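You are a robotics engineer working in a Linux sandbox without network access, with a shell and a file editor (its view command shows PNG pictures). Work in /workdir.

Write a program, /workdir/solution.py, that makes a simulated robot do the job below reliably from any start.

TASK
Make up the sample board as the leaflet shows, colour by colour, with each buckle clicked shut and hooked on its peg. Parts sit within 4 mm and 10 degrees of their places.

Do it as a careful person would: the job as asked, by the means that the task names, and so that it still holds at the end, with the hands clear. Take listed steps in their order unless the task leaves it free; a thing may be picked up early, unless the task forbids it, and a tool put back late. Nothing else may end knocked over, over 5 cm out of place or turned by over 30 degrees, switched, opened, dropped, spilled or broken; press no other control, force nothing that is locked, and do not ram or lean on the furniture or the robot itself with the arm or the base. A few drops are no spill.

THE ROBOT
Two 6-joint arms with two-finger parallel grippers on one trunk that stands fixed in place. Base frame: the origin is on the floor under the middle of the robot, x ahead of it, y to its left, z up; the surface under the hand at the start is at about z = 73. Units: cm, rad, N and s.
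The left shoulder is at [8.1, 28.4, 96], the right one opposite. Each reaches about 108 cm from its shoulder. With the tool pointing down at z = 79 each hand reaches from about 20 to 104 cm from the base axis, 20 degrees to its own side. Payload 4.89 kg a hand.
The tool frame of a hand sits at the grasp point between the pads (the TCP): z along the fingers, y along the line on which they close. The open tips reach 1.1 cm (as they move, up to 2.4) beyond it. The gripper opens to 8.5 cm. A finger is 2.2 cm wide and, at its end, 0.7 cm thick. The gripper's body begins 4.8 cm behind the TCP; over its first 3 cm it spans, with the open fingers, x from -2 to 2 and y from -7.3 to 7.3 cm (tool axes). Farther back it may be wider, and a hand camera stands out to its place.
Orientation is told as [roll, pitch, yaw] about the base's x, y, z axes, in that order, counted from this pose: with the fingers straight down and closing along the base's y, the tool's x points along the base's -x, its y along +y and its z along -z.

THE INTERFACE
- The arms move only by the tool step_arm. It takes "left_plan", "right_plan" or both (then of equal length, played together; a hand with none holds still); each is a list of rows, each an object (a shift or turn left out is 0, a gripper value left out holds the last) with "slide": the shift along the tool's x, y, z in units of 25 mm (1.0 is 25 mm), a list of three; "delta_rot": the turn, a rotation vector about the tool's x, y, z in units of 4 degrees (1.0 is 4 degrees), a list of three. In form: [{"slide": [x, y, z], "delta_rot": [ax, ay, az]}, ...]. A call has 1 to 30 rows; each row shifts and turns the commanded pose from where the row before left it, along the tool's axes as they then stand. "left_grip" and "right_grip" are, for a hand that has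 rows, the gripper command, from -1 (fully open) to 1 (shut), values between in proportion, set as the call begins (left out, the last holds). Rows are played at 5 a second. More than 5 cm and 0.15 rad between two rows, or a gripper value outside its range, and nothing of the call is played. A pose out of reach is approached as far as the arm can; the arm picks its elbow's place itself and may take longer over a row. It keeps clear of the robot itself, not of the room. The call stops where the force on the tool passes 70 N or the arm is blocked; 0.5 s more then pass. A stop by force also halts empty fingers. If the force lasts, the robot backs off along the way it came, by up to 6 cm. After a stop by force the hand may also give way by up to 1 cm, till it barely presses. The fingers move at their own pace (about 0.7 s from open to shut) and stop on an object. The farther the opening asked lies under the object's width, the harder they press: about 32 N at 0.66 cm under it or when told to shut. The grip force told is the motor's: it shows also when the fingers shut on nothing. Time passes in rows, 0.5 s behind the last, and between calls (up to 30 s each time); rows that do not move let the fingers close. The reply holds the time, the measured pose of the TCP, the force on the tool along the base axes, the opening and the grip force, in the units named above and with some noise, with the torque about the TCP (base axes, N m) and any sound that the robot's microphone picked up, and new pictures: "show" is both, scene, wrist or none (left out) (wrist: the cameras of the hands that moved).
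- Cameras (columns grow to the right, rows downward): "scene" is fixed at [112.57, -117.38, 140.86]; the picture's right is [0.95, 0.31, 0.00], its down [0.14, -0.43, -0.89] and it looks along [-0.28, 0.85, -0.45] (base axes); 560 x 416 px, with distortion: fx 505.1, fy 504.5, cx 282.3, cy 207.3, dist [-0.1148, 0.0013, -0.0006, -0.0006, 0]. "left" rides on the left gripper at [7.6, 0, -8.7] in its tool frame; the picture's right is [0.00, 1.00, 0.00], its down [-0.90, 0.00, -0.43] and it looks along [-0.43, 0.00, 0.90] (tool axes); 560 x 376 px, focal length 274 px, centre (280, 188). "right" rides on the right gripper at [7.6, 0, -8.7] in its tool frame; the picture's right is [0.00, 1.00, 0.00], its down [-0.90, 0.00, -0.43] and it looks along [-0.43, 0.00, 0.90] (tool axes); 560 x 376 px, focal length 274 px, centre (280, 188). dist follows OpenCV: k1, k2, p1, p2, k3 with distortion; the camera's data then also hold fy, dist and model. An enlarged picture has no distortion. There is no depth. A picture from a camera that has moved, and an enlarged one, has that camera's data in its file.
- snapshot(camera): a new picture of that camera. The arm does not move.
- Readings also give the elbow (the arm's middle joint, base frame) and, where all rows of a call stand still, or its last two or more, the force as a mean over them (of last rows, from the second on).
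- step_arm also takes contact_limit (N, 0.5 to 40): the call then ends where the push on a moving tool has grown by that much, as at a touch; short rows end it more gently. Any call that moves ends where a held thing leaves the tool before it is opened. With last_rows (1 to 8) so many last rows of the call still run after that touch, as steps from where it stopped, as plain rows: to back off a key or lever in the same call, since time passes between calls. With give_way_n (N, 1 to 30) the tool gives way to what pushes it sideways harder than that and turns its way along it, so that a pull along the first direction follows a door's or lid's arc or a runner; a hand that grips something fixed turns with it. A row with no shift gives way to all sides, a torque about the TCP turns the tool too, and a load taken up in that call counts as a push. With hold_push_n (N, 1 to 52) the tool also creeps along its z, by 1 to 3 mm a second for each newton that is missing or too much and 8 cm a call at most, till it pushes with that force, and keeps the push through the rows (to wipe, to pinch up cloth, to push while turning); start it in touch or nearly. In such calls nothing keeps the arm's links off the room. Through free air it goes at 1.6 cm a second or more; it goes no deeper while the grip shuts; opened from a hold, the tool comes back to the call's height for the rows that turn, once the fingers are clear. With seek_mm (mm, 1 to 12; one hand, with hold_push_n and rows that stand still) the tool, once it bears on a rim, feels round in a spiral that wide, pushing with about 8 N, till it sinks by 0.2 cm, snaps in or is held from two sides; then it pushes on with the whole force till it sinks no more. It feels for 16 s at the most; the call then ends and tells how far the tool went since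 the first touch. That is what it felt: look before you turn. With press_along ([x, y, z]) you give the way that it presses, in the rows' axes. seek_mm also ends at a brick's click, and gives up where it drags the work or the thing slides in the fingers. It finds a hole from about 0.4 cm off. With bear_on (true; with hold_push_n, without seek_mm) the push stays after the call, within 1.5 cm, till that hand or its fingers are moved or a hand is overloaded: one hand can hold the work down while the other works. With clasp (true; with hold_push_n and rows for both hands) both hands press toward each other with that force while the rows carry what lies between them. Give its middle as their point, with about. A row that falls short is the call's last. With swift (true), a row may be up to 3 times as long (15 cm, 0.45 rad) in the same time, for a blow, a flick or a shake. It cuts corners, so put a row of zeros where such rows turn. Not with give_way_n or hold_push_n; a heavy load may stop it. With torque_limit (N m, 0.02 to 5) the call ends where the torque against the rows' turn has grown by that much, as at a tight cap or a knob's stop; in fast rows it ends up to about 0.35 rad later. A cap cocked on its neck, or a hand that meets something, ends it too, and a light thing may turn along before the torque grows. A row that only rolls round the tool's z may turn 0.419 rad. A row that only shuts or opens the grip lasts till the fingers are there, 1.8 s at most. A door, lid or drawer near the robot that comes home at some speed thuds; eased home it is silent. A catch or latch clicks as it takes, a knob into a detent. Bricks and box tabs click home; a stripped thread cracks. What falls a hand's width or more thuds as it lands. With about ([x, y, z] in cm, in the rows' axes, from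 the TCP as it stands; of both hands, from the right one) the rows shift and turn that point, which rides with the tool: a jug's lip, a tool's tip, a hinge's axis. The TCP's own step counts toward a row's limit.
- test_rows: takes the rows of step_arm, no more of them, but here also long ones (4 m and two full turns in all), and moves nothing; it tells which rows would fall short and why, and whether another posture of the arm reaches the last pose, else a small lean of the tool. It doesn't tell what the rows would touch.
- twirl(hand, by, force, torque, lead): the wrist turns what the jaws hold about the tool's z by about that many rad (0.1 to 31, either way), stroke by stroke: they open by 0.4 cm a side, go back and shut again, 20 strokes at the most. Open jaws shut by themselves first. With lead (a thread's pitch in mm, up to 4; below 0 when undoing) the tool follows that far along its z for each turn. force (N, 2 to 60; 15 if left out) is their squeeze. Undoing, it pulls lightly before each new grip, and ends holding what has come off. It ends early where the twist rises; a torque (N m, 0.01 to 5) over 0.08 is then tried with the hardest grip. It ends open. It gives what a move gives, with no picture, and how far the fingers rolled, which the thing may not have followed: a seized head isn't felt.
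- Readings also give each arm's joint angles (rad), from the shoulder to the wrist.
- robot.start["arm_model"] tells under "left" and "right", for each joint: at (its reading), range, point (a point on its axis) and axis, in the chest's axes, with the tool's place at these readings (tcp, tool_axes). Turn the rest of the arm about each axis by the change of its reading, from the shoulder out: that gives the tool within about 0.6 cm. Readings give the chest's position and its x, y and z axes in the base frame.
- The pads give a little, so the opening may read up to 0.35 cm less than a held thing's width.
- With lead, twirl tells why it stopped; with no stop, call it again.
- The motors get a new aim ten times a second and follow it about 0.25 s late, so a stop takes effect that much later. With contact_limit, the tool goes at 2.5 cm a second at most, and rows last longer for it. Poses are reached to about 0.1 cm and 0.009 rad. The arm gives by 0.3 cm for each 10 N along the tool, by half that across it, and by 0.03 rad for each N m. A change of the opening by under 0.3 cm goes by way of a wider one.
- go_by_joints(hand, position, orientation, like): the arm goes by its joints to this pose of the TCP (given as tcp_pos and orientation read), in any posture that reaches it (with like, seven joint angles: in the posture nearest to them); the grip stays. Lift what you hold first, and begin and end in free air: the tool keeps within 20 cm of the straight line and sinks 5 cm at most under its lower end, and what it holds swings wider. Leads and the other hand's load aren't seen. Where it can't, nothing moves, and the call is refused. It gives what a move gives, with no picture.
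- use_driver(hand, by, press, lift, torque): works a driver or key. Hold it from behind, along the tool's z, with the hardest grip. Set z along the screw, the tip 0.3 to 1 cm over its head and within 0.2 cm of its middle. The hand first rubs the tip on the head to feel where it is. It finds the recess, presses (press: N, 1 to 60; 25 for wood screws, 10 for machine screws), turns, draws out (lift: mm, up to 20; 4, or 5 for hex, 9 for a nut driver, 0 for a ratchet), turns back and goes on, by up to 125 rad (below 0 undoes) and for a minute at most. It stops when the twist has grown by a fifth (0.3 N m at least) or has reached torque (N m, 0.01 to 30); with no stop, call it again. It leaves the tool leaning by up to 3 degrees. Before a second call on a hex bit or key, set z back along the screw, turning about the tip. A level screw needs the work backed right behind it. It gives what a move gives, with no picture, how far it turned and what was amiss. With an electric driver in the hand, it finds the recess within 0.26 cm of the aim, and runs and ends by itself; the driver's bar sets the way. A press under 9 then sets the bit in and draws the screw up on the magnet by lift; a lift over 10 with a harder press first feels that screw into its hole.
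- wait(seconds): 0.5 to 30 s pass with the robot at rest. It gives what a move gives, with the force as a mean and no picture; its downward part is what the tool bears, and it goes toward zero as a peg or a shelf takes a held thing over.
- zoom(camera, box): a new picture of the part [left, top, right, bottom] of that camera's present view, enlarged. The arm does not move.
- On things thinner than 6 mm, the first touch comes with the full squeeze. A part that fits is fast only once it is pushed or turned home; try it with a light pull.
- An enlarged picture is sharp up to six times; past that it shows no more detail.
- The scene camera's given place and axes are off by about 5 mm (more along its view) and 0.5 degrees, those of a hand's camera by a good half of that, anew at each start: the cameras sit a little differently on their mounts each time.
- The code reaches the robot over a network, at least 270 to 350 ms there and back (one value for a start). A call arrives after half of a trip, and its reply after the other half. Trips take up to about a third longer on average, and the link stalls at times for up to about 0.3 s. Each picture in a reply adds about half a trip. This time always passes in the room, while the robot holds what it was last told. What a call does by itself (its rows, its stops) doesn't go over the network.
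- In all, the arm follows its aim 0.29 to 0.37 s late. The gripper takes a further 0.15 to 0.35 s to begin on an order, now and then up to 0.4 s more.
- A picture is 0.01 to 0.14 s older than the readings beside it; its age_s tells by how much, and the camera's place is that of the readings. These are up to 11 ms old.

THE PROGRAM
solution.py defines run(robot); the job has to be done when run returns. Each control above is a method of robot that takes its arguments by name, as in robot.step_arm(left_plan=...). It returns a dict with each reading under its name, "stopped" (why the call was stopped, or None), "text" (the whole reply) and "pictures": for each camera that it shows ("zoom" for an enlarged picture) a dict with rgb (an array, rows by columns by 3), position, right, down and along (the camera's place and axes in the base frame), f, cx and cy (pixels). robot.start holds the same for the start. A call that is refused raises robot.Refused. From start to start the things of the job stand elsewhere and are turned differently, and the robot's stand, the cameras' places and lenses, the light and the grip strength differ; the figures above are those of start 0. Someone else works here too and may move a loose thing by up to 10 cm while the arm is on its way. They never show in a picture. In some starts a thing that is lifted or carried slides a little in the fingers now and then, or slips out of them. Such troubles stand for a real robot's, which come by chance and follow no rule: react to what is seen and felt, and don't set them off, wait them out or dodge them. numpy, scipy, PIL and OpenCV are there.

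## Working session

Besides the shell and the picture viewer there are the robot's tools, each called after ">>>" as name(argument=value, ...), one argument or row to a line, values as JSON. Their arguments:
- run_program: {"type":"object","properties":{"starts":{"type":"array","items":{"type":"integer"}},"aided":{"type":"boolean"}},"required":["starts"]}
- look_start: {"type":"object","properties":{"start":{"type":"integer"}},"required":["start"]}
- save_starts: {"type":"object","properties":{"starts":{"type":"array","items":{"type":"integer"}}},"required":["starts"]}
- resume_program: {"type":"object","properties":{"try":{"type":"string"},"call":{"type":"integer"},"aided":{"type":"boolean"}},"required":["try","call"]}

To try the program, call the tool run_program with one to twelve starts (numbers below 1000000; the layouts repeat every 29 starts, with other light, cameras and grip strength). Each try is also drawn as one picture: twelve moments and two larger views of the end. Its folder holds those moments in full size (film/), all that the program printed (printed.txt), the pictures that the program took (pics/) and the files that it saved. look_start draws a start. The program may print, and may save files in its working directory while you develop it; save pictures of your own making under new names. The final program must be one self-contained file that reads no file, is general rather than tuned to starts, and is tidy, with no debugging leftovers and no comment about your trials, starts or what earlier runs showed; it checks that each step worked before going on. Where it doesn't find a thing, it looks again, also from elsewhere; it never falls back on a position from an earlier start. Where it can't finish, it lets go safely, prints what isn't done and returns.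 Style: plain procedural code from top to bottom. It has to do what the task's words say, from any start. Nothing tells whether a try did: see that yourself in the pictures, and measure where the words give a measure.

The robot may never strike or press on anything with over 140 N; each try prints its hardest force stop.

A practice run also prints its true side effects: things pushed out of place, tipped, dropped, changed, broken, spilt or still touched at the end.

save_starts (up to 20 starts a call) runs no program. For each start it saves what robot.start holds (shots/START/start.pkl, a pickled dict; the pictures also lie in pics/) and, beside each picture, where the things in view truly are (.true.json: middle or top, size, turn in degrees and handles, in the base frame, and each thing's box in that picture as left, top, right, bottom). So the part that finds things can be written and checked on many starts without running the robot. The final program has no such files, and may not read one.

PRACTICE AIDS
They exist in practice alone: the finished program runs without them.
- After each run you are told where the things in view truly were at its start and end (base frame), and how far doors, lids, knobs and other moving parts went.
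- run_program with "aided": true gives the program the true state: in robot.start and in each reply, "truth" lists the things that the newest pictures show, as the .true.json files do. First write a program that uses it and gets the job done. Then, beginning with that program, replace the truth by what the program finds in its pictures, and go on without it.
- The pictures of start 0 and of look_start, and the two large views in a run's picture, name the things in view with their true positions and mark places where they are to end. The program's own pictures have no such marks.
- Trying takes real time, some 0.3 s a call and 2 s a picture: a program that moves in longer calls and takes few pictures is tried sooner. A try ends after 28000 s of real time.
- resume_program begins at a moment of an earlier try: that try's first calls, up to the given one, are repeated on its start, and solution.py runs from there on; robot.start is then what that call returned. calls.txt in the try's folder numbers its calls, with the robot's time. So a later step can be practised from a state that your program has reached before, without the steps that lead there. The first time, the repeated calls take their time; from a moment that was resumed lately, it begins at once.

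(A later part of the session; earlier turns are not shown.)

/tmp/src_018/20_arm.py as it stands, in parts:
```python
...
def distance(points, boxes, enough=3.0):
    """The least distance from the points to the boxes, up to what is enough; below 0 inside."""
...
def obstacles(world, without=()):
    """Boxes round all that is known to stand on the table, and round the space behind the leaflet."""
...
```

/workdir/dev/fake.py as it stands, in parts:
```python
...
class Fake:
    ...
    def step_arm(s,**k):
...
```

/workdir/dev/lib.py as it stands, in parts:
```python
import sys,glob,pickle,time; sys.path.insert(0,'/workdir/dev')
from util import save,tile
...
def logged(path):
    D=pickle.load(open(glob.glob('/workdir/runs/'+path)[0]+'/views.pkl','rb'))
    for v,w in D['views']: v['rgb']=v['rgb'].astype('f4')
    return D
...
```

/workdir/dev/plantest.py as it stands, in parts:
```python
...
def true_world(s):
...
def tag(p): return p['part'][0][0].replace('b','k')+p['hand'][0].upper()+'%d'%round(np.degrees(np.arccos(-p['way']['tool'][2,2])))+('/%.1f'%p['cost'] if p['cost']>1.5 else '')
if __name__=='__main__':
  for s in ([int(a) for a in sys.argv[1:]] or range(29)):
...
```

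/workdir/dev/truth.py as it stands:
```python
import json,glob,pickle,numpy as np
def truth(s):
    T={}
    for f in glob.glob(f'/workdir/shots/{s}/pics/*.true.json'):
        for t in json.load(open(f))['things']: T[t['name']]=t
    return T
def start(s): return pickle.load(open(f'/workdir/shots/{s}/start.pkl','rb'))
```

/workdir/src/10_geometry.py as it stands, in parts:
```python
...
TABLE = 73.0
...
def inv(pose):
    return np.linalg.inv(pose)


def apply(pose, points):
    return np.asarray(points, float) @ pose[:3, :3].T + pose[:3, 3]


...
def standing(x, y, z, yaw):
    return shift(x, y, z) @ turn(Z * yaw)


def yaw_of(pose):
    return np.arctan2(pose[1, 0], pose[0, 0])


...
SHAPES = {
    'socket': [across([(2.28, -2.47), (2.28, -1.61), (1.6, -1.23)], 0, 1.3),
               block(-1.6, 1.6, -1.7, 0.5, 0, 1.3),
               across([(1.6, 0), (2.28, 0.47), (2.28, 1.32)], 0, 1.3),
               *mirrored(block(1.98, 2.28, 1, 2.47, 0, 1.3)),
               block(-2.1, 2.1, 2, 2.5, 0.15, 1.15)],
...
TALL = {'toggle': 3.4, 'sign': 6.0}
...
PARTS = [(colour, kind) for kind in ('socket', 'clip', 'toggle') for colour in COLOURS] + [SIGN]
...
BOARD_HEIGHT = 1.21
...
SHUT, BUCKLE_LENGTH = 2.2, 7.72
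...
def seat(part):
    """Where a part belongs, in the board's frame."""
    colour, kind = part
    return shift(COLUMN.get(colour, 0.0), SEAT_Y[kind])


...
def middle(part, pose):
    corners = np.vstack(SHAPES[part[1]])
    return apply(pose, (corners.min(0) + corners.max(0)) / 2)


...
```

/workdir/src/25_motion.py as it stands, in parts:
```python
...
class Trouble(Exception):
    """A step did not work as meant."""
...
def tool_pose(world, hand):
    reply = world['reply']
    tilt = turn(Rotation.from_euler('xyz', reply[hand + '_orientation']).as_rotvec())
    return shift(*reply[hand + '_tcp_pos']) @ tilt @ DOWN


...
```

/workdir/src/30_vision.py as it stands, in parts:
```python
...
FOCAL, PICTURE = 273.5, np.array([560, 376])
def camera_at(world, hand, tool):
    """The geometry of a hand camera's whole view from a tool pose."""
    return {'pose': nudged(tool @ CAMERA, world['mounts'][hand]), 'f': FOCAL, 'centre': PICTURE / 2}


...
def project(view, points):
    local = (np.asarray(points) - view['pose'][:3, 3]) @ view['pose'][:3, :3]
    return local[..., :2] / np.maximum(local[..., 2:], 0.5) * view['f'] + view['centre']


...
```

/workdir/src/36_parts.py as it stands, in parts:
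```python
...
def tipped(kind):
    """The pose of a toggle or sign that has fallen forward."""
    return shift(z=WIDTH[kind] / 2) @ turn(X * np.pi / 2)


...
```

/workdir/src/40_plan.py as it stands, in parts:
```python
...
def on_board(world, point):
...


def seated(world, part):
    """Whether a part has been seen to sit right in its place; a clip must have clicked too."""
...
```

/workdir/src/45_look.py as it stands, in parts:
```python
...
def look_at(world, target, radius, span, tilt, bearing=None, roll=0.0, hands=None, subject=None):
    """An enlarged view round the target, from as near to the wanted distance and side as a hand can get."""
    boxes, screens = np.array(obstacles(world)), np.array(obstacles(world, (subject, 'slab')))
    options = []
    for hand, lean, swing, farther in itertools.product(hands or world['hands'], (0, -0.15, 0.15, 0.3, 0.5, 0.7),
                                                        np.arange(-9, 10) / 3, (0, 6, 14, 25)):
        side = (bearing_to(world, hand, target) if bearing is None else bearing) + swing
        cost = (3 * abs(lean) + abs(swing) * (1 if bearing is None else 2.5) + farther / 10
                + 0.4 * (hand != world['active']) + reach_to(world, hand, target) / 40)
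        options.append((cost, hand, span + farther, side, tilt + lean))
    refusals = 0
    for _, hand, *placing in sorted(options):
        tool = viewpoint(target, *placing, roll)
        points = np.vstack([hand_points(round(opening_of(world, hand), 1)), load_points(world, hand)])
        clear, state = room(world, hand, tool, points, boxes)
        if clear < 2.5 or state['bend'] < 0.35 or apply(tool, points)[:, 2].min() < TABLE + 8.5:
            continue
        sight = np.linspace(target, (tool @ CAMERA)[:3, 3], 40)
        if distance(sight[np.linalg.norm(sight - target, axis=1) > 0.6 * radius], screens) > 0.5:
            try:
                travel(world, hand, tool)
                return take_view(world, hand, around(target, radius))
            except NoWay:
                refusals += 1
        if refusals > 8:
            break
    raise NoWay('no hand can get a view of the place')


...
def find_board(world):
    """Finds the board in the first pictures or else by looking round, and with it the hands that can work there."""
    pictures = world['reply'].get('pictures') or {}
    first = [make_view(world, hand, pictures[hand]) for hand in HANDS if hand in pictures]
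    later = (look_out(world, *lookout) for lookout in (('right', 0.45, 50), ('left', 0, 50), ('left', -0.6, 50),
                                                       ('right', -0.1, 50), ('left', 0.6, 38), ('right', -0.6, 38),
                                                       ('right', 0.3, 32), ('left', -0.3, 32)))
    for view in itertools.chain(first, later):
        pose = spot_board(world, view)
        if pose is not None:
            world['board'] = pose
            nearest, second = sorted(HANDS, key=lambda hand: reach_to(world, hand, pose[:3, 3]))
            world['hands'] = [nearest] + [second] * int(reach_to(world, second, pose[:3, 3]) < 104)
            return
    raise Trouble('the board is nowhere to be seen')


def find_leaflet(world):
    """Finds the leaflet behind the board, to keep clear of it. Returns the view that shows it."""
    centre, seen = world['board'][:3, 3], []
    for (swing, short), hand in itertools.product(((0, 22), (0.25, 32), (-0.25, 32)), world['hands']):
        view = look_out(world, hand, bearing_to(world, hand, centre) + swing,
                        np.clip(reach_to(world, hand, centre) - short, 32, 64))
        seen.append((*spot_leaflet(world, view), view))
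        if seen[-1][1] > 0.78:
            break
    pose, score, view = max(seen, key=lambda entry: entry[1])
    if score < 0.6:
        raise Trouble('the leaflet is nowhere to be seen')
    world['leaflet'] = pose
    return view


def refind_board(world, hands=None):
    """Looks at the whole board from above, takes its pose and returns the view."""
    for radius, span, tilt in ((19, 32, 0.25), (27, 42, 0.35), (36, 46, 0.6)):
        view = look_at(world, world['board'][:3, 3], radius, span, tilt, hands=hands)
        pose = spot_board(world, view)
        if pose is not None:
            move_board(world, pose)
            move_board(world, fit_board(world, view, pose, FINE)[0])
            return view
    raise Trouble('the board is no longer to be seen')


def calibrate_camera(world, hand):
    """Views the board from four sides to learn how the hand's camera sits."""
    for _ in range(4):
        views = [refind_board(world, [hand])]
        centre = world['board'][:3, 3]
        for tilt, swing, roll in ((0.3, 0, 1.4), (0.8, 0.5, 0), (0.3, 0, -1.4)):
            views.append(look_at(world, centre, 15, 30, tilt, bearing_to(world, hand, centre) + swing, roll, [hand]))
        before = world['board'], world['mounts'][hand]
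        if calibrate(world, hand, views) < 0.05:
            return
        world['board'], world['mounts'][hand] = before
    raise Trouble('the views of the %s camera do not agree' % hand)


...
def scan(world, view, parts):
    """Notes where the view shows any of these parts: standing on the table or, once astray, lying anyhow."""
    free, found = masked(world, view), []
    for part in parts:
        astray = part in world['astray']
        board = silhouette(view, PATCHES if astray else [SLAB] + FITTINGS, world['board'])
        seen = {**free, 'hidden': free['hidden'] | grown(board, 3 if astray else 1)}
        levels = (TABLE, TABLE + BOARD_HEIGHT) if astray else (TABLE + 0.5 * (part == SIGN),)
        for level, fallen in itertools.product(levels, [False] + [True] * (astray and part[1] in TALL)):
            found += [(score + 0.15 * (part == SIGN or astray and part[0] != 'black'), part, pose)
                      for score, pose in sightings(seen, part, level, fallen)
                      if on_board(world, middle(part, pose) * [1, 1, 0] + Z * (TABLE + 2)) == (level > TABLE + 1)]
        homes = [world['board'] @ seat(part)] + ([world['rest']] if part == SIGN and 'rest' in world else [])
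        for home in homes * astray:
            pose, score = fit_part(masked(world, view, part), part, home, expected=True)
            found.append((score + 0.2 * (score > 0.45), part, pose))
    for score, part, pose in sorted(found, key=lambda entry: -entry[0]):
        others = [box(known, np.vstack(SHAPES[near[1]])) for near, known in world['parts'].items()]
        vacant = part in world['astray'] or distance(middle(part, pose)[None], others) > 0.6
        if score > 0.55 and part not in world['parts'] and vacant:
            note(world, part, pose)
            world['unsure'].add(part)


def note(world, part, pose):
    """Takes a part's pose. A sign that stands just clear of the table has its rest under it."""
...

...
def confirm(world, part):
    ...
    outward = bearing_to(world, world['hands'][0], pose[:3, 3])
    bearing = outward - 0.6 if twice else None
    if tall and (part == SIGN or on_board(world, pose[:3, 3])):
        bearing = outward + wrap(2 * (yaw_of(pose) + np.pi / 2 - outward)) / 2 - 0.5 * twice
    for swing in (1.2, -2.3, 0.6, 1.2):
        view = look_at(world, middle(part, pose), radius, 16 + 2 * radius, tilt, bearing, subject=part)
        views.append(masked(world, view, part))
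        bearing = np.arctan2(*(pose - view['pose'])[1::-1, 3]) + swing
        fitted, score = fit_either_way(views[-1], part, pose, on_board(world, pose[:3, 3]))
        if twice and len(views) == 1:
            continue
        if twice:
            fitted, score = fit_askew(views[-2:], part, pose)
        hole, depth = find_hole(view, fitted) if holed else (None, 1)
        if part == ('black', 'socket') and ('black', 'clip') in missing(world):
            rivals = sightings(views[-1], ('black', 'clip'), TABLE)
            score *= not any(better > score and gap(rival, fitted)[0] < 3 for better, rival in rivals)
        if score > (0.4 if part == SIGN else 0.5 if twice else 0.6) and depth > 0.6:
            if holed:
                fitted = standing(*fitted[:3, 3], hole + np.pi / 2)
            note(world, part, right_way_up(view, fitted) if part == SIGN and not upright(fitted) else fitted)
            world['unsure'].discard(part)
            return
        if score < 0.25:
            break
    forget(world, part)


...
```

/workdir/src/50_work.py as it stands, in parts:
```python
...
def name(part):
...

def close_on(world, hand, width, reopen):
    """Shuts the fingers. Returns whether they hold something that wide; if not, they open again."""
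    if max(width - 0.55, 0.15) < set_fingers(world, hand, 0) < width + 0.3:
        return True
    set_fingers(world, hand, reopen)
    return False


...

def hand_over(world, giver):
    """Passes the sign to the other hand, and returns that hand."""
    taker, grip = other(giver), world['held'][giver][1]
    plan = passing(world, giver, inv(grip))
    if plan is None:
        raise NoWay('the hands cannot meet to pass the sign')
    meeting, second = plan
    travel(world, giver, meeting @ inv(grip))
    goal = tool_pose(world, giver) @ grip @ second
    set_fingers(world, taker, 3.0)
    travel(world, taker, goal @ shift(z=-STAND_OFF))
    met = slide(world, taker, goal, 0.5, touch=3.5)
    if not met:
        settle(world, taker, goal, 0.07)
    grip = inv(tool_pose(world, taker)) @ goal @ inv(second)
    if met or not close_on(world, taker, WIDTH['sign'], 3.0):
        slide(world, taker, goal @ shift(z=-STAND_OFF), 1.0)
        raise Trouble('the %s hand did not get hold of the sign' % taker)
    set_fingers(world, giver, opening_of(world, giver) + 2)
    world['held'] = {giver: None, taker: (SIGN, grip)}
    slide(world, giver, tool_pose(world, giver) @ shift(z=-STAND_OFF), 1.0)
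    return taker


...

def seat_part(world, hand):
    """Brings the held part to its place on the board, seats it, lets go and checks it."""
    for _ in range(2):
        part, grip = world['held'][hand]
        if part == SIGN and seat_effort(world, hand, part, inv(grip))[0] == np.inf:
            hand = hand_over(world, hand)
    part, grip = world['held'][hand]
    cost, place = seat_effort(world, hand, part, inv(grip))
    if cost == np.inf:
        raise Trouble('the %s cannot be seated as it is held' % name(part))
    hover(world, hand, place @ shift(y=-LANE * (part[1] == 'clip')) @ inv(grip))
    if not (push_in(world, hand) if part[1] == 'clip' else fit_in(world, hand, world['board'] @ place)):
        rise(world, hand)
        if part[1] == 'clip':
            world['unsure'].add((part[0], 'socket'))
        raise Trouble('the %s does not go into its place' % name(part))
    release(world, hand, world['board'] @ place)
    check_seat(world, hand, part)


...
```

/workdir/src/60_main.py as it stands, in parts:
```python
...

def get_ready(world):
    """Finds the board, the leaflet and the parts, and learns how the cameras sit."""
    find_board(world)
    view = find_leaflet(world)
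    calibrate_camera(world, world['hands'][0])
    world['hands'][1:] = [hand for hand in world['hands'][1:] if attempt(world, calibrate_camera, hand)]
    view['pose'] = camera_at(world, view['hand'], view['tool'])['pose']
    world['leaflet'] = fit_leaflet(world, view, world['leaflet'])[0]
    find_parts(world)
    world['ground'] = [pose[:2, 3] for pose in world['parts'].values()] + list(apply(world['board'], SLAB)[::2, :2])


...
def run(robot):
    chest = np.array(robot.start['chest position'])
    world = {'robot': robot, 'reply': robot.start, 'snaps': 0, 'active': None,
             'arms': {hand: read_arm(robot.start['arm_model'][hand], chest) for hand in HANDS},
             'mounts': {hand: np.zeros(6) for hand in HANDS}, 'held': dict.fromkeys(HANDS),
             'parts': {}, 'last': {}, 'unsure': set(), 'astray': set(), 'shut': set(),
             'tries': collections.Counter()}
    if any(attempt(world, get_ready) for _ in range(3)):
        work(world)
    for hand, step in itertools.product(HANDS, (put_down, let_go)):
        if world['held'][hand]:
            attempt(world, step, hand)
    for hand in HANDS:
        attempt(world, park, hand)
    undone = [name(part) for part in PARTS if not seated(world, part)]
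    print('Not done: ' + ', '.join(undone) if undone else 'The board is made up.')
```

```bash
cd /workdir; python3 - <<'E'
import sys; sys.path.insert(0,'/workdir/dev')
from lib import *
L={}
for r in sorted(glob.glob('runs/01[4-8]_*')):
    D=logged(r[5:]); L[int(r.split('start')[1])%29]=D['views'][-1][1]['leaflet']
pickle.dump(L,open('dev/leaf.pkl','wb'))
for s,P in sorted(L.items()):
    b=truth(s)['sample board']['centre']; print(s,apply(inv(P),b)[:2],np.degrees(yaw_of(P)).round(),end='; ')
E
cat > dev/dry.py <<'E'
"""dry run: real planner/router, oracle vision. usage: dry.py [drop=kind] layouts..."""
import sys; sys.path.insert(0,'/workdir/dev')
import lib; from lib import *
from fake import Fake
from plantest import true_world
G=vars(lib); orig=dict(G)
def dry(s,drop=None,seed=0,verbose=False):
    rng=np.random.default_rng(seed+100*s); W=true_world(s); real=dict(W['parts']); msgs=[]; st={'drop':drop}
    G.update(orig)
    G['print']=lambda *a:msgs.append(str(a[0]))
    def tv(w,h,p=None):
        st['w']=w; t=tool_pose(w,h); return {**camera_at(w,h,t),'hand':h,'tool':t}
    G['take_view']=tv; G['make_view']=lambda *a:None; G['masked']=lambda w,v,p=None:v
    G['spot_board']=lambda w,v:W['board']; G['fit_board']=lambda *a,**k:(W['board'],1); G['spot_leaflet']=G['fit_leaflet']=lambda *a:(W['leaflet'],1)
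    G['calibrate']=lambda *a:0; G['right_way_up']=lambda v,p:p; G['sightings']=lambda *a:[]
    def scan(w,v,parts):
        for p in parts:
            u=project(v,middle(p,real[p]))
            if (u>20).all() and (u<PICTURE-20).all(): note(w,p,real[p]); w['unsure'].add(p)
    G['scan']=scan
    def fp(v,p,*a,**k): st['p']=p; return real[p],1
    G['fit_part']=G['fit_either_way']=G['fit_askew']=fp
    G['find_hole']=lambda v,P:(yaw_of(P)-np.pi/2,1)
    def sf(w,h,o):
        w['reply']=w['robot'].step_arm(**{h+'_plan':[{}],h+'_grip':1-max(o,.5)/4.27}); return BUCKLE_LENGTH if 7<o<7.5 else o
    G['set_fingers']=sf
    def co(w,h,width,re): sf(w,h,width); return True
    G['close_on']=co
    def rel(w,h,place):
        real[w['held'][h][0]]=place; msgs.append('down '+name(w['held'][h][0])) if not on_board(w,place[:3,3]) else 0; orig['release'](w,h,place)
    G['release']=rel
    def ho(w,h): r=orig['hand_over'](w,h); msgs.append('pass@%s'%tool_pose(w,r)[:3,3].round()); return r
    G['hand_over']=ho
    def sp(w,h):
        p=w['held'][h][0]
        if p[1]==st['drop']:
            st['drop']=None; a,b=middle(p,real[p]),(w['board']@seat(p))[:3,3]
            for i in range(500):
                c=a+(b-a)*rng.uniform(0,1)+rng.normal(0,3,3); ob=on_board(w,c*[1,1,0]+Z*75)
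                P=standing(c[0],c[1],TABLE+BOARD_HEIGHT*ob,rng.uniform(0,7))@(tipped(p[1]) if p[1] in TALL else np.eye(4))
                V=apply(P,np.vstack(SHAPES[p[1]])); V=np.vstack([V+(V[k]-V)*t for k in range(0,len(V),max(1,len(V)//8)) for t in (.25,.5)]+[V])+Z*.05
                if distance(V,obstacles(w,(p,'slab') if ob else (p,)))>0.1 and (not ob or on_board(w,middle(p,P))): break
            real[p]=P; w['last'][p]=middle(p,P); w['held'][h]=None; st['P']=P; raise Trouble('DROP %s %s'%(name(p),apply(inv(w['board']),middle(p,P)).round(1)))
        orig['seat_part'](w,h)
    G['seat_part']=sp
    if drop:
        kinds=['socket','clip','toggle','sign']; k=kinds.index(drop)
        def ready(w):
            orig['get_ready'](w)
            for p in PARTS:
                if kinds.index(p[1])<k: real[p]=w['parts'][p]=W['board']@seat(p); w['unsure'].discard(p); w['shut'].add(p[0]) if k>1 else 0
        G['get_ready']=ready
        def due(w): return [p for p in orig['due'](w) if p[1]==drop and (st['drop'] or p in w['last'] and p in w['astray'] and st['P'] is not None and p==st.setdefault('q',p))]
        G['due']=due
    R=Fake(s); t=time.time(); G['run'](R)
    return '%2d %3.0fs '%(s,time.time()-t)+'; '.join(m for m in msgs if not (drop and m.startswith(('Not done','The board'))))+(' => %s'%seated(st['w'],st['q']) if drop else '')
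if __name__=='__main__':
    a=sys.argv[1:]; drop=a.pop(0) if a and not a[0].isdigit() else None
    for s in [int(x) for x in a] or range(29): print(dry(s%29,drop,s//29),flush=True)
E
export OMP_NUM_THREADS=1; (python3 dev/dry.py $(seq 0 14) > /tmp/d1.txt 2>&1 &  python3 dev/dry.py $(seq 15 28) > /tmp/d2.txt 2>&1; wait); echo; cat /tmp/d1.txt /tmp/d2.txt | cut -c1-300
```

```text
0 [ -3.868 -11.911] -46.0; 1 [ -0.832 -17.929] -46.0; 2 [ -5.363 -13.197] -45.0; 3 [ -4.123 -19.015] -1.0; 4 [ -2.646 -20.28 ] -43.0; 5 [  3.136 -17.78 ] -46.0; 7 [  4.508 -18.098] -43.0; 8 [  1.552 -18.096] -48.0; 10 [ -6.393 -14.781] -44.0; 13 [ -2.256 -19.955] 1.0; 16 [ -6.731 -12.951] -43.0; 17 [  5.42 -20.69] -45.0; 19 [  0.086 -13.78 ] -91.0; 21 [  3.938 -14.073] -0.0; 28 [ -0.89  -20.214] -46.0; 
 0   8s The board is made up.
 1   6s The board is made up.
 2   8s The board is made up.
 3   7s down red socket; The board is made up.
 4   8s The board is made up.
 5   7s The board is made up.
 6   7s down red socket; down black clip; The board is made up.
 7   8s The board is made up.
 8   8s down green socket; The board is made up.
 9   7s The board is made up.
10   7s down red socket; down green socket; down yellow clip; The board is made up.
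11   8s down red socket; The board is made up.
12   8s down red socket; The board is made up.
13   6s down red socket; down black clip; The board is made up.
14   9s The board is made up.
15   7s The board is made up.
16   8s The board is made up.
17   9s The board is made up.
18  11s down red socket; The board is made up.
19  23s pass@[68. -5. 88.]; The board is made up.
20  10s The board is made up.
21   8s down red socket; down green socket; The board is made up.
22   6s The board is made up.
23   5s The board is made up.
24  11s down red socket; The board is made up.
25   7s The board is made up.
26   9s The board is made up.
27  10s no hand can take: blue sign; no hand can take: blue sign; Not done: blue sign
28   8s down red socket; The board is made up.
```

```bash
cd /workdir && ls && ls src dev && wc -l src/* && cat dev/build.py
```

```text
dev
pics
runs
shots
solution.py
src
start0
dev:
base.py
build.py
collect.py
collect2.py
drop.py
dry.py
ed.py
evalfit.py
fake.py
fitboard.py
fl.sh
leaf.pkl
lib.py
log.py
mont.py
names.py
plantest.py
prep.py
reach.py
reach2.py
shapefit.py
stage1.py
truth.py
util.py

src:
10_geometry.py
20_arm.py
25_motion.py
30_vision.py
33_board.py
36_parts.py
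40_plan.py
45_look.py
50_work.py
60_main.py
  172 src/10_geometry.py
   81 src/20_arm.py
  158 src/25_motion.py
  209 src/30_vision.py
  134 src/33_board.py
  159 src/36_parts.py
  278 src/40_plan.py
  232 src/45_look.py
  249 src/50_work.py
  126 src/60_main.py
 1798 total
import sys,glob
extra=sys.argv[1:]
files=sorted(glob.glob('/workdir/src/*.py'))
if extra and extra[0]=='--nomain': files=[f for f in files if 'main' not in f]; extra=extra[1:]
open('/workdir/solution.py','w').write(''.join(open(f).read() for f in files)+''.join('\n\n'+open(f).read() for f in extra))
```

```bash
cd /workdir && cat src/10_geometry* src/20_arm* src/25_motion*
```

```text
"""Makes up the sample board: sockets, clips, toggles, then the sign. Units: cm, rad, N."""
import collections
import functools
import itertools

import cv2
import numpy as np
from scipy import ndimage
from scipy.spatial import Delaunay
from scipy.spatial.transform import Rotation

HANDS = ('left', 'right')
COLOURS = ('red', 'yellow', 'green', 'black')
TABLE = 73.0
X, Y, Z = np.eye(3)


# ---------------------------------------------------------------- poses (4 x 4 matrices)

def shift(x=0.0, y=0.0, z=0.0):
    pose = np.eye(4)
    pose[:3, 3] = x, y, z
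    return pose


def turn(vector):
    pose = np.eye(4)
    pose[:3, :3] = cv2.Rodrigues(np.array(vector, float))[0]
    return pose


def rotvec(matrix):
    return Rotation.from_matrix(matrix[:3, :3]).as_rotvec()


def inv(pose):
    return np.linalg.inv(pose)


def apply(pose, points):
    return np.asarray(points, float) @ pose[:3, :3].T + pose[:3, 3]


def nudged(pose, step):
    """The pose shifted by step[:3] and turned by step[3:] in its own axes."""
    return pose @ shift(*step[:3]) @ turn(step[3:])


def standing(x, y, z, yaw):
    return shift(x, y, z) @ turn(Z * yaw)


def yaw_of(pose):
    return np.arctan2(pose[1, 0], pose[0, 0])


def raised(pose, height):
    return shift(z=height) @ pose


def wrap(angle):
    return (angle + np.pi) % (2 * np.pi) - np.pi


def gap(a, b):
    """Distance and angle between two poses."""
    return np.linalg.norm(a[:3, 3] - b[:3, 3]), np.linalg.norm(rotvec(inv(a) @ b))


DOWN = turn(Y * np.pi)


# ---------------------------------------------------------------- shapes (unions of convex pieces)

def prism(outline, z0, z1):
    return np.array([(x, y, z) for x, y in outline for z in (z0, z1)], float)


def block(x0, x1, y0, y1, z0, z1):
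    return prism(itertools.product((x0, x1), (y0, y1)), z0, z1)


def across(half, z0, z1):
    """A prism that is symmetric in x, from the right half of its outline."""
    return prism(half + [(-x, y) for x, y in half], z0, z1)


def mirrored(piece):
    return [piece, piece * [-1, 1, 1]]


def lathe(profile, x=0.0, y=0.0):
    angles = np.arange(32) * np.pi / 16
    return np.array([(x + r * np.cos(a), y + r * np.sin(a), z) for r, z in profile for a in angles])


# Parts: x across, y toward the back of the board, z up from the underside.
SHAPES = {
    'socket': [across([(2.28, -2.47), (2.28, -1.61), (1.6, -1.23)], 0, 1.3),
               block(-1.6, 1.6, -1.7, 0.5, 0, 1.3),
               across([(1.6, 0), (2.28, 0.47), (2.28, 1.32)], 0, 1.3),
               *mirrored(block(1.98, 2.28, 1, 2.47, 0, 1.3)),
               block(-2.1, 2.1, 2, 2.5, 0.15, 1.15)],
    'clip': [block(-2.27, 2.27, -1.07, -0.32, 0, 1.3),
             *mirrored(block(1.97, 2.27, -2.96, -0.8, 0, 1.3)),
             block(-2.1, 2.1, -2, -1.58, 0.38, 0.92),
             block(-2.1, 2.1, -2.96, -2.52, 0.05, 1.25),
             across([(0.42, -0.4), (0.42, 2.44), (0.18, 3)], 0.3, 1),
             *mirrored(prism([(1.52, -0.4), (1.98, -0.4), (1.98, 0.9), (1.65, 0.9)], 0.3, 1)),
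             *mirrored(prism([(1.65, 0.71), (2.22, 0.71), (2.22, 1.7), (1.68, 2.7), (1.38, 2.57)], 0.3, 1))],
    'toggle': [lathe([(0.95, 0), (0.95, 2.15)]), lathe([(0.7, 2), (0.7, 2.7)]),
               lathe([(0.92, 2.62), (0.92, 3.04), (0.6, 3.32), (0.2, 3.4)])],
    'sign': [block(-6, 6, -0.2, 0.2, 0, 6)],
}
WIDTH = {'socket': 4.6, 'clip': 4.6, 'toggle': 1.9, 'sign': 0.4}
TALL = {'toggle': 3.4, 'sign': 6.0}
HOLE_HEIGHT = 1.45
SIGN = ('blue', 'sign')
PARTS = [(colour, kind) for kind in ('socket', 'clip', 'toggle') for colour in COLOURS] + [SIGN]
REST = block(-4, 4, -1.8, 1.8, -0.5, 0.9)
LEAFLET = block(-21, 21, 0, 0.3, 0, 29.7)

# The board: origin in the middle of its top face, y toward the sign's slot.
BOARD_HEIGHT = 1.21
COLUMN = dict(zip(COLOURS, (np.arange(4) - 1.5) * 7.2))
PATCH_Y, PEG_Y, CUP_Y, SLOT_Y = -7.475, 1.44, 4.623, 7.59
SHUT, BUCKLE_LENGTH = 2.2, 7.72
SEAT_Y = {'socket': PEG_Y - 1.64, 'clip': PEG_Y - 1.64 - SHUT, 'toggle': CUP_Y, 'sign': SLOT_Y}
FITTINGS = [block(-6.55, 6.55, SLOT_Y - 0.72, SLOT_Y + 0.72, 0, 1.2),
            *[block(x - 1.86, x + 1.86, PEG_Y - 0.25, PEG_Y + 0.25, 0, 1.2) for x in COLUMN.values()],
            *[lathe([(1.35, 0), (1.35, 0.85)], x, CUP_Y) for x in COLUMN.values()]]
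SLAB = block(-15, 15, -8.8, 8.8, -BOARD_HEIGHT, 0)
LEAFLET_LEAN = 0.47


def seat(part):
    """Where a part belongs, in the board's frame."""
    colour, kind = part
    return shift(COLUMN.get(colour, 0.0), SEAT_Y[kind])


def upright(pose):
    return pose[2, 2] > 0.9


def middle(part, pose):
    corners = np.vstack(SHAPES[part[1]])
    return apply(pose, (corners.min(0) + corners.max(0)) / 2)


def tip_length(opening):
    return np.interp(opening, [1.7, 3.0, 4.0, 5.14, 6.42, 8.54], [2.42, 2.36, 2.27, 2.10, 1.81, 1.11])


def finger_pieces(opening):
    """Pads, finger backs and linkages in the tool's frame."""
    tip, half = tip_length(opening), opening / 2
    linkage = np.array([(x, y, z) for x in (-1.7, 1.7) for y, z in
                        ((half + 0.1, tip - 4.0), (half + 1.6, tip - 3.9), (half + 3.7, tip - 4.6),
                         (7.2, -7.6), (1.0, -7.6))])
    pieces = [block(-1.1, 1.1, half, half + 0.75, tip - 3.8, tip),
              block(-0.8, 0.8, half + 0.7, half + 1.4, tip - 4.2, tip - 0.6), linkage]
    return pieces + [piece * [1, -1, 1] for piece in pieces]


@functools.lru_cache(None)
def hand_points(opening):
    """Points over the surface of the gripper and its camera, in the tool's frame."""
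    pieces = finger_pieces(opening) + [block(-2, 2, -2, 2, -10, -4.7), block(6.4, 9.9, -1.4, 1.4, -11.4, -8.1),
                                       block(-5.6, -3.2, -1.7, 1.7, -11.7, -8), block(3, 7, -0.5, 0.5, -12, -9.5)]
    points = [a + (b - a) * t for piece in pieces for a, b in itertools.combinations(piece, 2) for t in (1 / 3, 2 / 3)]
    return np.vstack(pieces + points + [lathe([(4, z) for z in (-10, -13, -16, -19)])[::2]])


# ---------------------------------------------------------------- reach and clearance

ROLL_STOP = 3.03


def read_arm(model, chest):
    points = np.array(model['point']) + chest
    hinge, tcp = np.array(model['axis'][1]), np.array(model['tcp']) + chest
    flat = points - np.outer(points @ hinge, hinge)
    return {'base': points[0], 'side': (tcp - points[0]) @ hinge,
            'upper': np.linalg.norm(flat[3] - flat[1]), 'fore': np.linalg.norm(flat[4] - flat[3]),
            'wrist': abs((points[6] - points[5]) @ model['axis'][5]),
            'tool': abs((points[5] - tcp) @ model['axis'][6])}


def posture(arm, tool):
    """Elbow bend, wrist roll and joint centres for a tool pose, or None where it is out of reach."""
    along = tool[:3, 2]
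    wrist = tool[:3, 3] - arm['tool'] * along
    dx, dy = (wrist - arm['base'])[:2]
    if np.hypot(dx, dy) < 25:
        return None
    heading = np.arctan2(dy, dx) - np.arcsin(arm['side'] / np.hypot(dx, dy))
    ahead, hinge = np.array([np.cos(heading), np.sin(heading), 0]), np.array([-np.sin(heading), np.cos(heading), 0])
    if abs(along @ hinge) > 0.9:
        return None
    link = np.cross(along, hinge) / np.sqrt(1 - (along @ hinge) ** 2)
    knuckle = wrist - arm['wrist'] * link
    end = knuckle - arm['side'] * hinge - arm['base']
    span, a, b = np.linalg.norm(end), arm['upper'], arm['fore']
    bend = np.arccos(np.clip((span ** 2 - a * a - b * b) / (2 * a * b), -1, 1))
    if not 0.2 < bend < 2.55:
        return None
    rise = np.arctan2(end[2], end @ ahead) + np.arcsin(b * np.sin(bend) / span)
    elbow = a * (np.cos(rise) * ahead + np.sin(rise) * Z)
    forearm = [arm['base'] + end + (elbow - end) * t for t in (0, 0.15, 0.3, 0.5, 0.75, 1)]
    return {'bend': bend, 'roll': np.arctan2(link @ tool[:3, 1], -link @ tool[:3, 0]),
            'joints': np.array([wrist, knuckle, knuckle - arm['side'] * hinge / 2] + forearm)}


def box(pose, points):
    """An obstacle round points given in the pose's frame: three rows that map into it, and its half sizes."""
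    low, high = points.min(0), points.max(0)
    return np.vstack([inv(pose @ shift(*(low + high) / 2))[:3], np.append((high - low) / 2, 0)])


def distance(points, boxes, enough=3.0):
    """The least distance from the points to the boxes, up to what is enough; below 0 inside."""
    boxes, centre = np.reshape(boxes, (-1, 4, 4)), points.mean(0)
    radius = np.linalg.norm(points - centre, axis=1).max()
    beyond = np.maximum(abs(boxes[:, :3, :3] @ centre + boxes[:, :3, 3]) - boxes[:, 3, :3], 0)
    near = boxes[np.linalg.norm(beyond, axis=1) < radius + enough]
    out = abs(near[:, :3, :3] @ points.T + near[:, :3, 3:]) - near[:, 3, :3, None]
    return (np.sqrt((np.maximum(out, 0) ** 2).sum(1)) + np.minimum(out.max(1), 0)).min(initial=enough)


def obstacles(world, without=()):
    """Boxes round all that is known to stand on the table, and round the space behind the leaflet."""
    boxes = [box(pose, np.vstack(SHAPES[part[1]])) for part, pose in world['parts'].items() if part not in without]
    if 'rest' in world:
        boxes.append(box(world['rest'], REST))
    if 'board' in world:
        boxes += [box(world['board'], piece) for piece in FITTINGS + [SLAB] * ('slab' not in without)]
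    if 'leaflet' in world:
        boxes += [box(world['leaflet'] @ turn(-X * LEAFLET_LEAN), block(-22, 22, -0.3, 10, 0, 31)),
                  box(world['leaflet'], block(-100, 100, 6.5, 60, 0, 5.5)),
                  box(world['leaflet'], block(-100, 100, 17, 60, 0, 80))]
    return boxes


def room(world, hand, tool, points, boxes, roll=ROLL_STOP - 0.12):
    """Clearance of the hand (its points) and the arm at a tool pose, and the posture; -inf where out of reach."""
    state = posture(world['arms'][hand], tool)
    if state is None or abs(state['roll']) > roll:
        return -np.inf, None
    placed, bulky, joints = apply(tool, points), points[:, 2] < -4, state['joints']
    return min(distance(placed[~bulky], boxes), distance(placed[bulky], boxes, 3.6) - 0.6,
               distance(joints, boxes, 9.5) - 6.5, placed[bulky, 2].min() - TABLE - 1,
               joints[:, 2].min() - TABLE - 7), state


# ---------------------------------------------------------------- moving

class Trouble(Exception):
    """A step did not work as meant."""


class NoWay(Trouble):
    """No clear way leads to a goal; the hand has not moved."""


def other(hand):
    return HANDS[hand == 'left']


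def tool_pose(world, hand):
    reply = world['reply']
    tilt = turn(Rotation.from_euler('xyz', reply[hand + '_orientation']).as_rotvec())
    return shift(*reply[hand + '_tcp_pos']) @ tilt @ DOWN


def opening_of(world, hand):
    return world['reply'][hand + '_gripper_width']


def step_arm(world, hand, rows, **options):
    world['reply'] = world['robot'].step_arm(**{hand + '_plan': rows}, **options)
    world['snaps'] += 'snap' in world['reply']['text']
    return world['reply']


def row_between(a, b):
    step = inv(a) @ b
    return {'slide': (step[:3, 3] / 2.5).tolist(), 'delta_rot': (rotvec(step) / np.radians(4)).tolist()}


def line(start, end, stride):
    """Poses along the straight way, without the first."""
    length, angle = gap(start, end)
    count = int(max(1, np.ceil(length / stride), np.ceil(angle / 0.1)))
    move, spin = end[:3, 3] - start[:3, 3], rotvec(inv(start) @ end)
    return [shift(*move * k / count) @ start @ turn(spin * k / count) for k in range(1, count + 1)]


def follow(world, hand, poses, touch=None):
    """Moves through the poses. With touch (N) it stops at a contact, and returns whether it met one."""
    poses = [tool_pose(world, hand)] + poses
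    rows = [row_between(a, b) for a, b in zip(poses, poses[1:])] + [{}, {}]
    for first in range(0, len(rows), 30):
        reply = step_arm(world, hand, rows[first:first + 30], **({'contact_limit': touch} if touch else {}))
        if reply['stopped']:
            if touch and 'as much as was asked' in reply['stopped']:
                return True
            raise Trouble(reply['stopped'])
    if gap(tool_pose(world, hand), poses[-1])[0] > 1.5 or gap(tool_pose(world, hand), poses[-1])[1] > 0.1:
        raise Trouble('the %s hand fell short of its goal' % hand)
    return False


def slide(world, hand, goal, stride=2.0, touch=None):
    return follow(world, hand, line(tool_pose(world, hand), goal, stride), touch)


def settle(world, hand, goal, tolerance):
    """Corrects in small steps till the hand is at the goal; its height matters less."""
    for _ in range(4):
        now = tool_pose(world, hand)
        error, askew = (goal - now)[:3, 3], gap(now, goal)[1] > 0.009
        if np.linalg.norm(error * [1, 1, 0.4]) < tolerance and not askew:
            break
        slide(world, hand, goal if askew else shift(*error) @ now, 0.5)


def set_fingers(world, hand, opening):
    command = float(np.clip(1 - opening / 4.27, -1, 1))
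    step_arm(world, hand, [{}], **{hand + '_grip': command})
    step_arm(world, hand, [{}, {}])
    return opening_of(world, hand)


def polar(arm, tool):
    """A tool pose as bearing, radius and height round the shoulder, with its lean and the spin of the wrist."""
    dx, dy = (tool[:3, 3] - arm['base'])[:2]
    bearing = np.arctan2(dy, dx)
    local = turn(-Z * bearing) @ tool
    axis = np.cross(-Z, local[:3, 2])
    lean = axis * np.arccos(np.clip(-local[2, 2], -1, 1)) / max(np.linalg.norm(axis), 1e-9)
    roll = (posture(arm, tool) or {'roll': 0})['roll']
    spin = wrap(yaw_of(turn(-lean) @ local @ DOWN) + roll) - roll
    return np.array([bearing, np.hypot(dx, dy), tool[2, 3], lean[0], lean[1], spin])


def sweep(arm, start, end):
    """Poses between two sets of polar values; the wrist never rolls through its stop."""
    change = abs(end - start)
    length = np.linalg.norm(change[:3] * [max(start[1], end[1]), 1, 1])
    count = int(np.ceil(max(length / 3, (change[0] + np.hypot(*change[3:5]) + change[5]) / 0.13) - 0.01))
    return [standing(*arm['base'][:2], height, bearing) @ shift(radius) @ turn((tip, lean, 0)) @ turn(Z * spin) @ DOWN
            for bearing, radius, height, tip, lean, spin in np.linspace(start, end, count + 1)[1:]]


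def other_arm(world, hand):
    """Boxes round the arm that rests."""
    tool = tool_pose(world, other(hand))
    state = posture(world['arms'][other(hand)], tool)
    return [box(tool, block(-7, 11, -8, 8, -29, 3))] + [box(shift(*joint), block(-7, 7, -7, 7, -7, 7))
                                                        for joint in (state['joints'] if state else [])]


def load_points(world, hand):
    """The corners of the held part, in the tool's frame."""
    if not world['held'][hand]:
        return np.zeros((0, 3))
    part, grip = world['held'][hand]
    return apply(grip, np.vstack(SHAPES[part[1]]))


def route(world, hand, goal):
    """A low, clear way to the goal for the hand and what it holds: up, across and down."""
    arm, start = world['arms'][hand], tool_pose(world, hand)
    points = np.vstack([hand_points(round(opening_of(world, hand), 1)), load_points(world, hand)])
    table = box(shift(z=TABLE), block(-200, 200, -200, 200, -50, 0))
    boxes = np.array(obstacles(world) + other_arm(world, hand) + [table])
    ends = [(pose, room(world, hand, pose, points, boxes, ROLL_STOP)[0]) for pose in (start, goal)]
    first, last = polar(arm, start), polar(arm, goal)

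    def corner(values, height, inward):
        radius = max(values[1] - inward, min(values[1], 36))
        return np.array([values[0], radius, max(values[2], height), *values[3:]])

    def passable(pose):
        """Near its ends the way may be as tight as they are."""
        need = min([2.0] + [max(clear, -50) - 0.4 + 0.25 * gap(pose, end)[0] for end, clear in ends if clear > -np.inf])
        near_start = gap(pose, start)[0] < 3.1 and ends[0][1] == -np.inf
        return near_start or room(world, hand, pose, points, boxes, ROLL_STOP)[0] >= need

    for height, inward in itertools.product(TABLE + np.array([0, 9, 12, 16, 21, 28, 36]), (0, 3, 8, 16, 30, 50)):
        stops = [first, corner(first, height, inward), corner(last, height, inward), last]
        poses = [pose for a, b in zip(stops, stops[1:]) for pose in sweep(arm, a, b)]
        if all(map(passable, poses)):
            return poses or [goal]
    raise NoWay('no clear way for the %s hand' % hand)


def park(world, hand):
    base = world['arms'][hand]['base']
    goal = standing(*base[:2], TABLE + 38, 0.25 * np.sign(base[1])) @ shift(35) @ DOWN
    if gap(tool_pose(world, hand), goal)[0] > 2:
        follow(world, hand, route(world, hand, goal))


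def travel(world, hand, goal):
    """Brings one hand to the goal, with the other out of its way unless that holds something."""
    if not world['held'][other(hand)]:
        park(world, other(hand))
    world['active'] = hand
    follow(world, hand, route(world, hand, goal))
```

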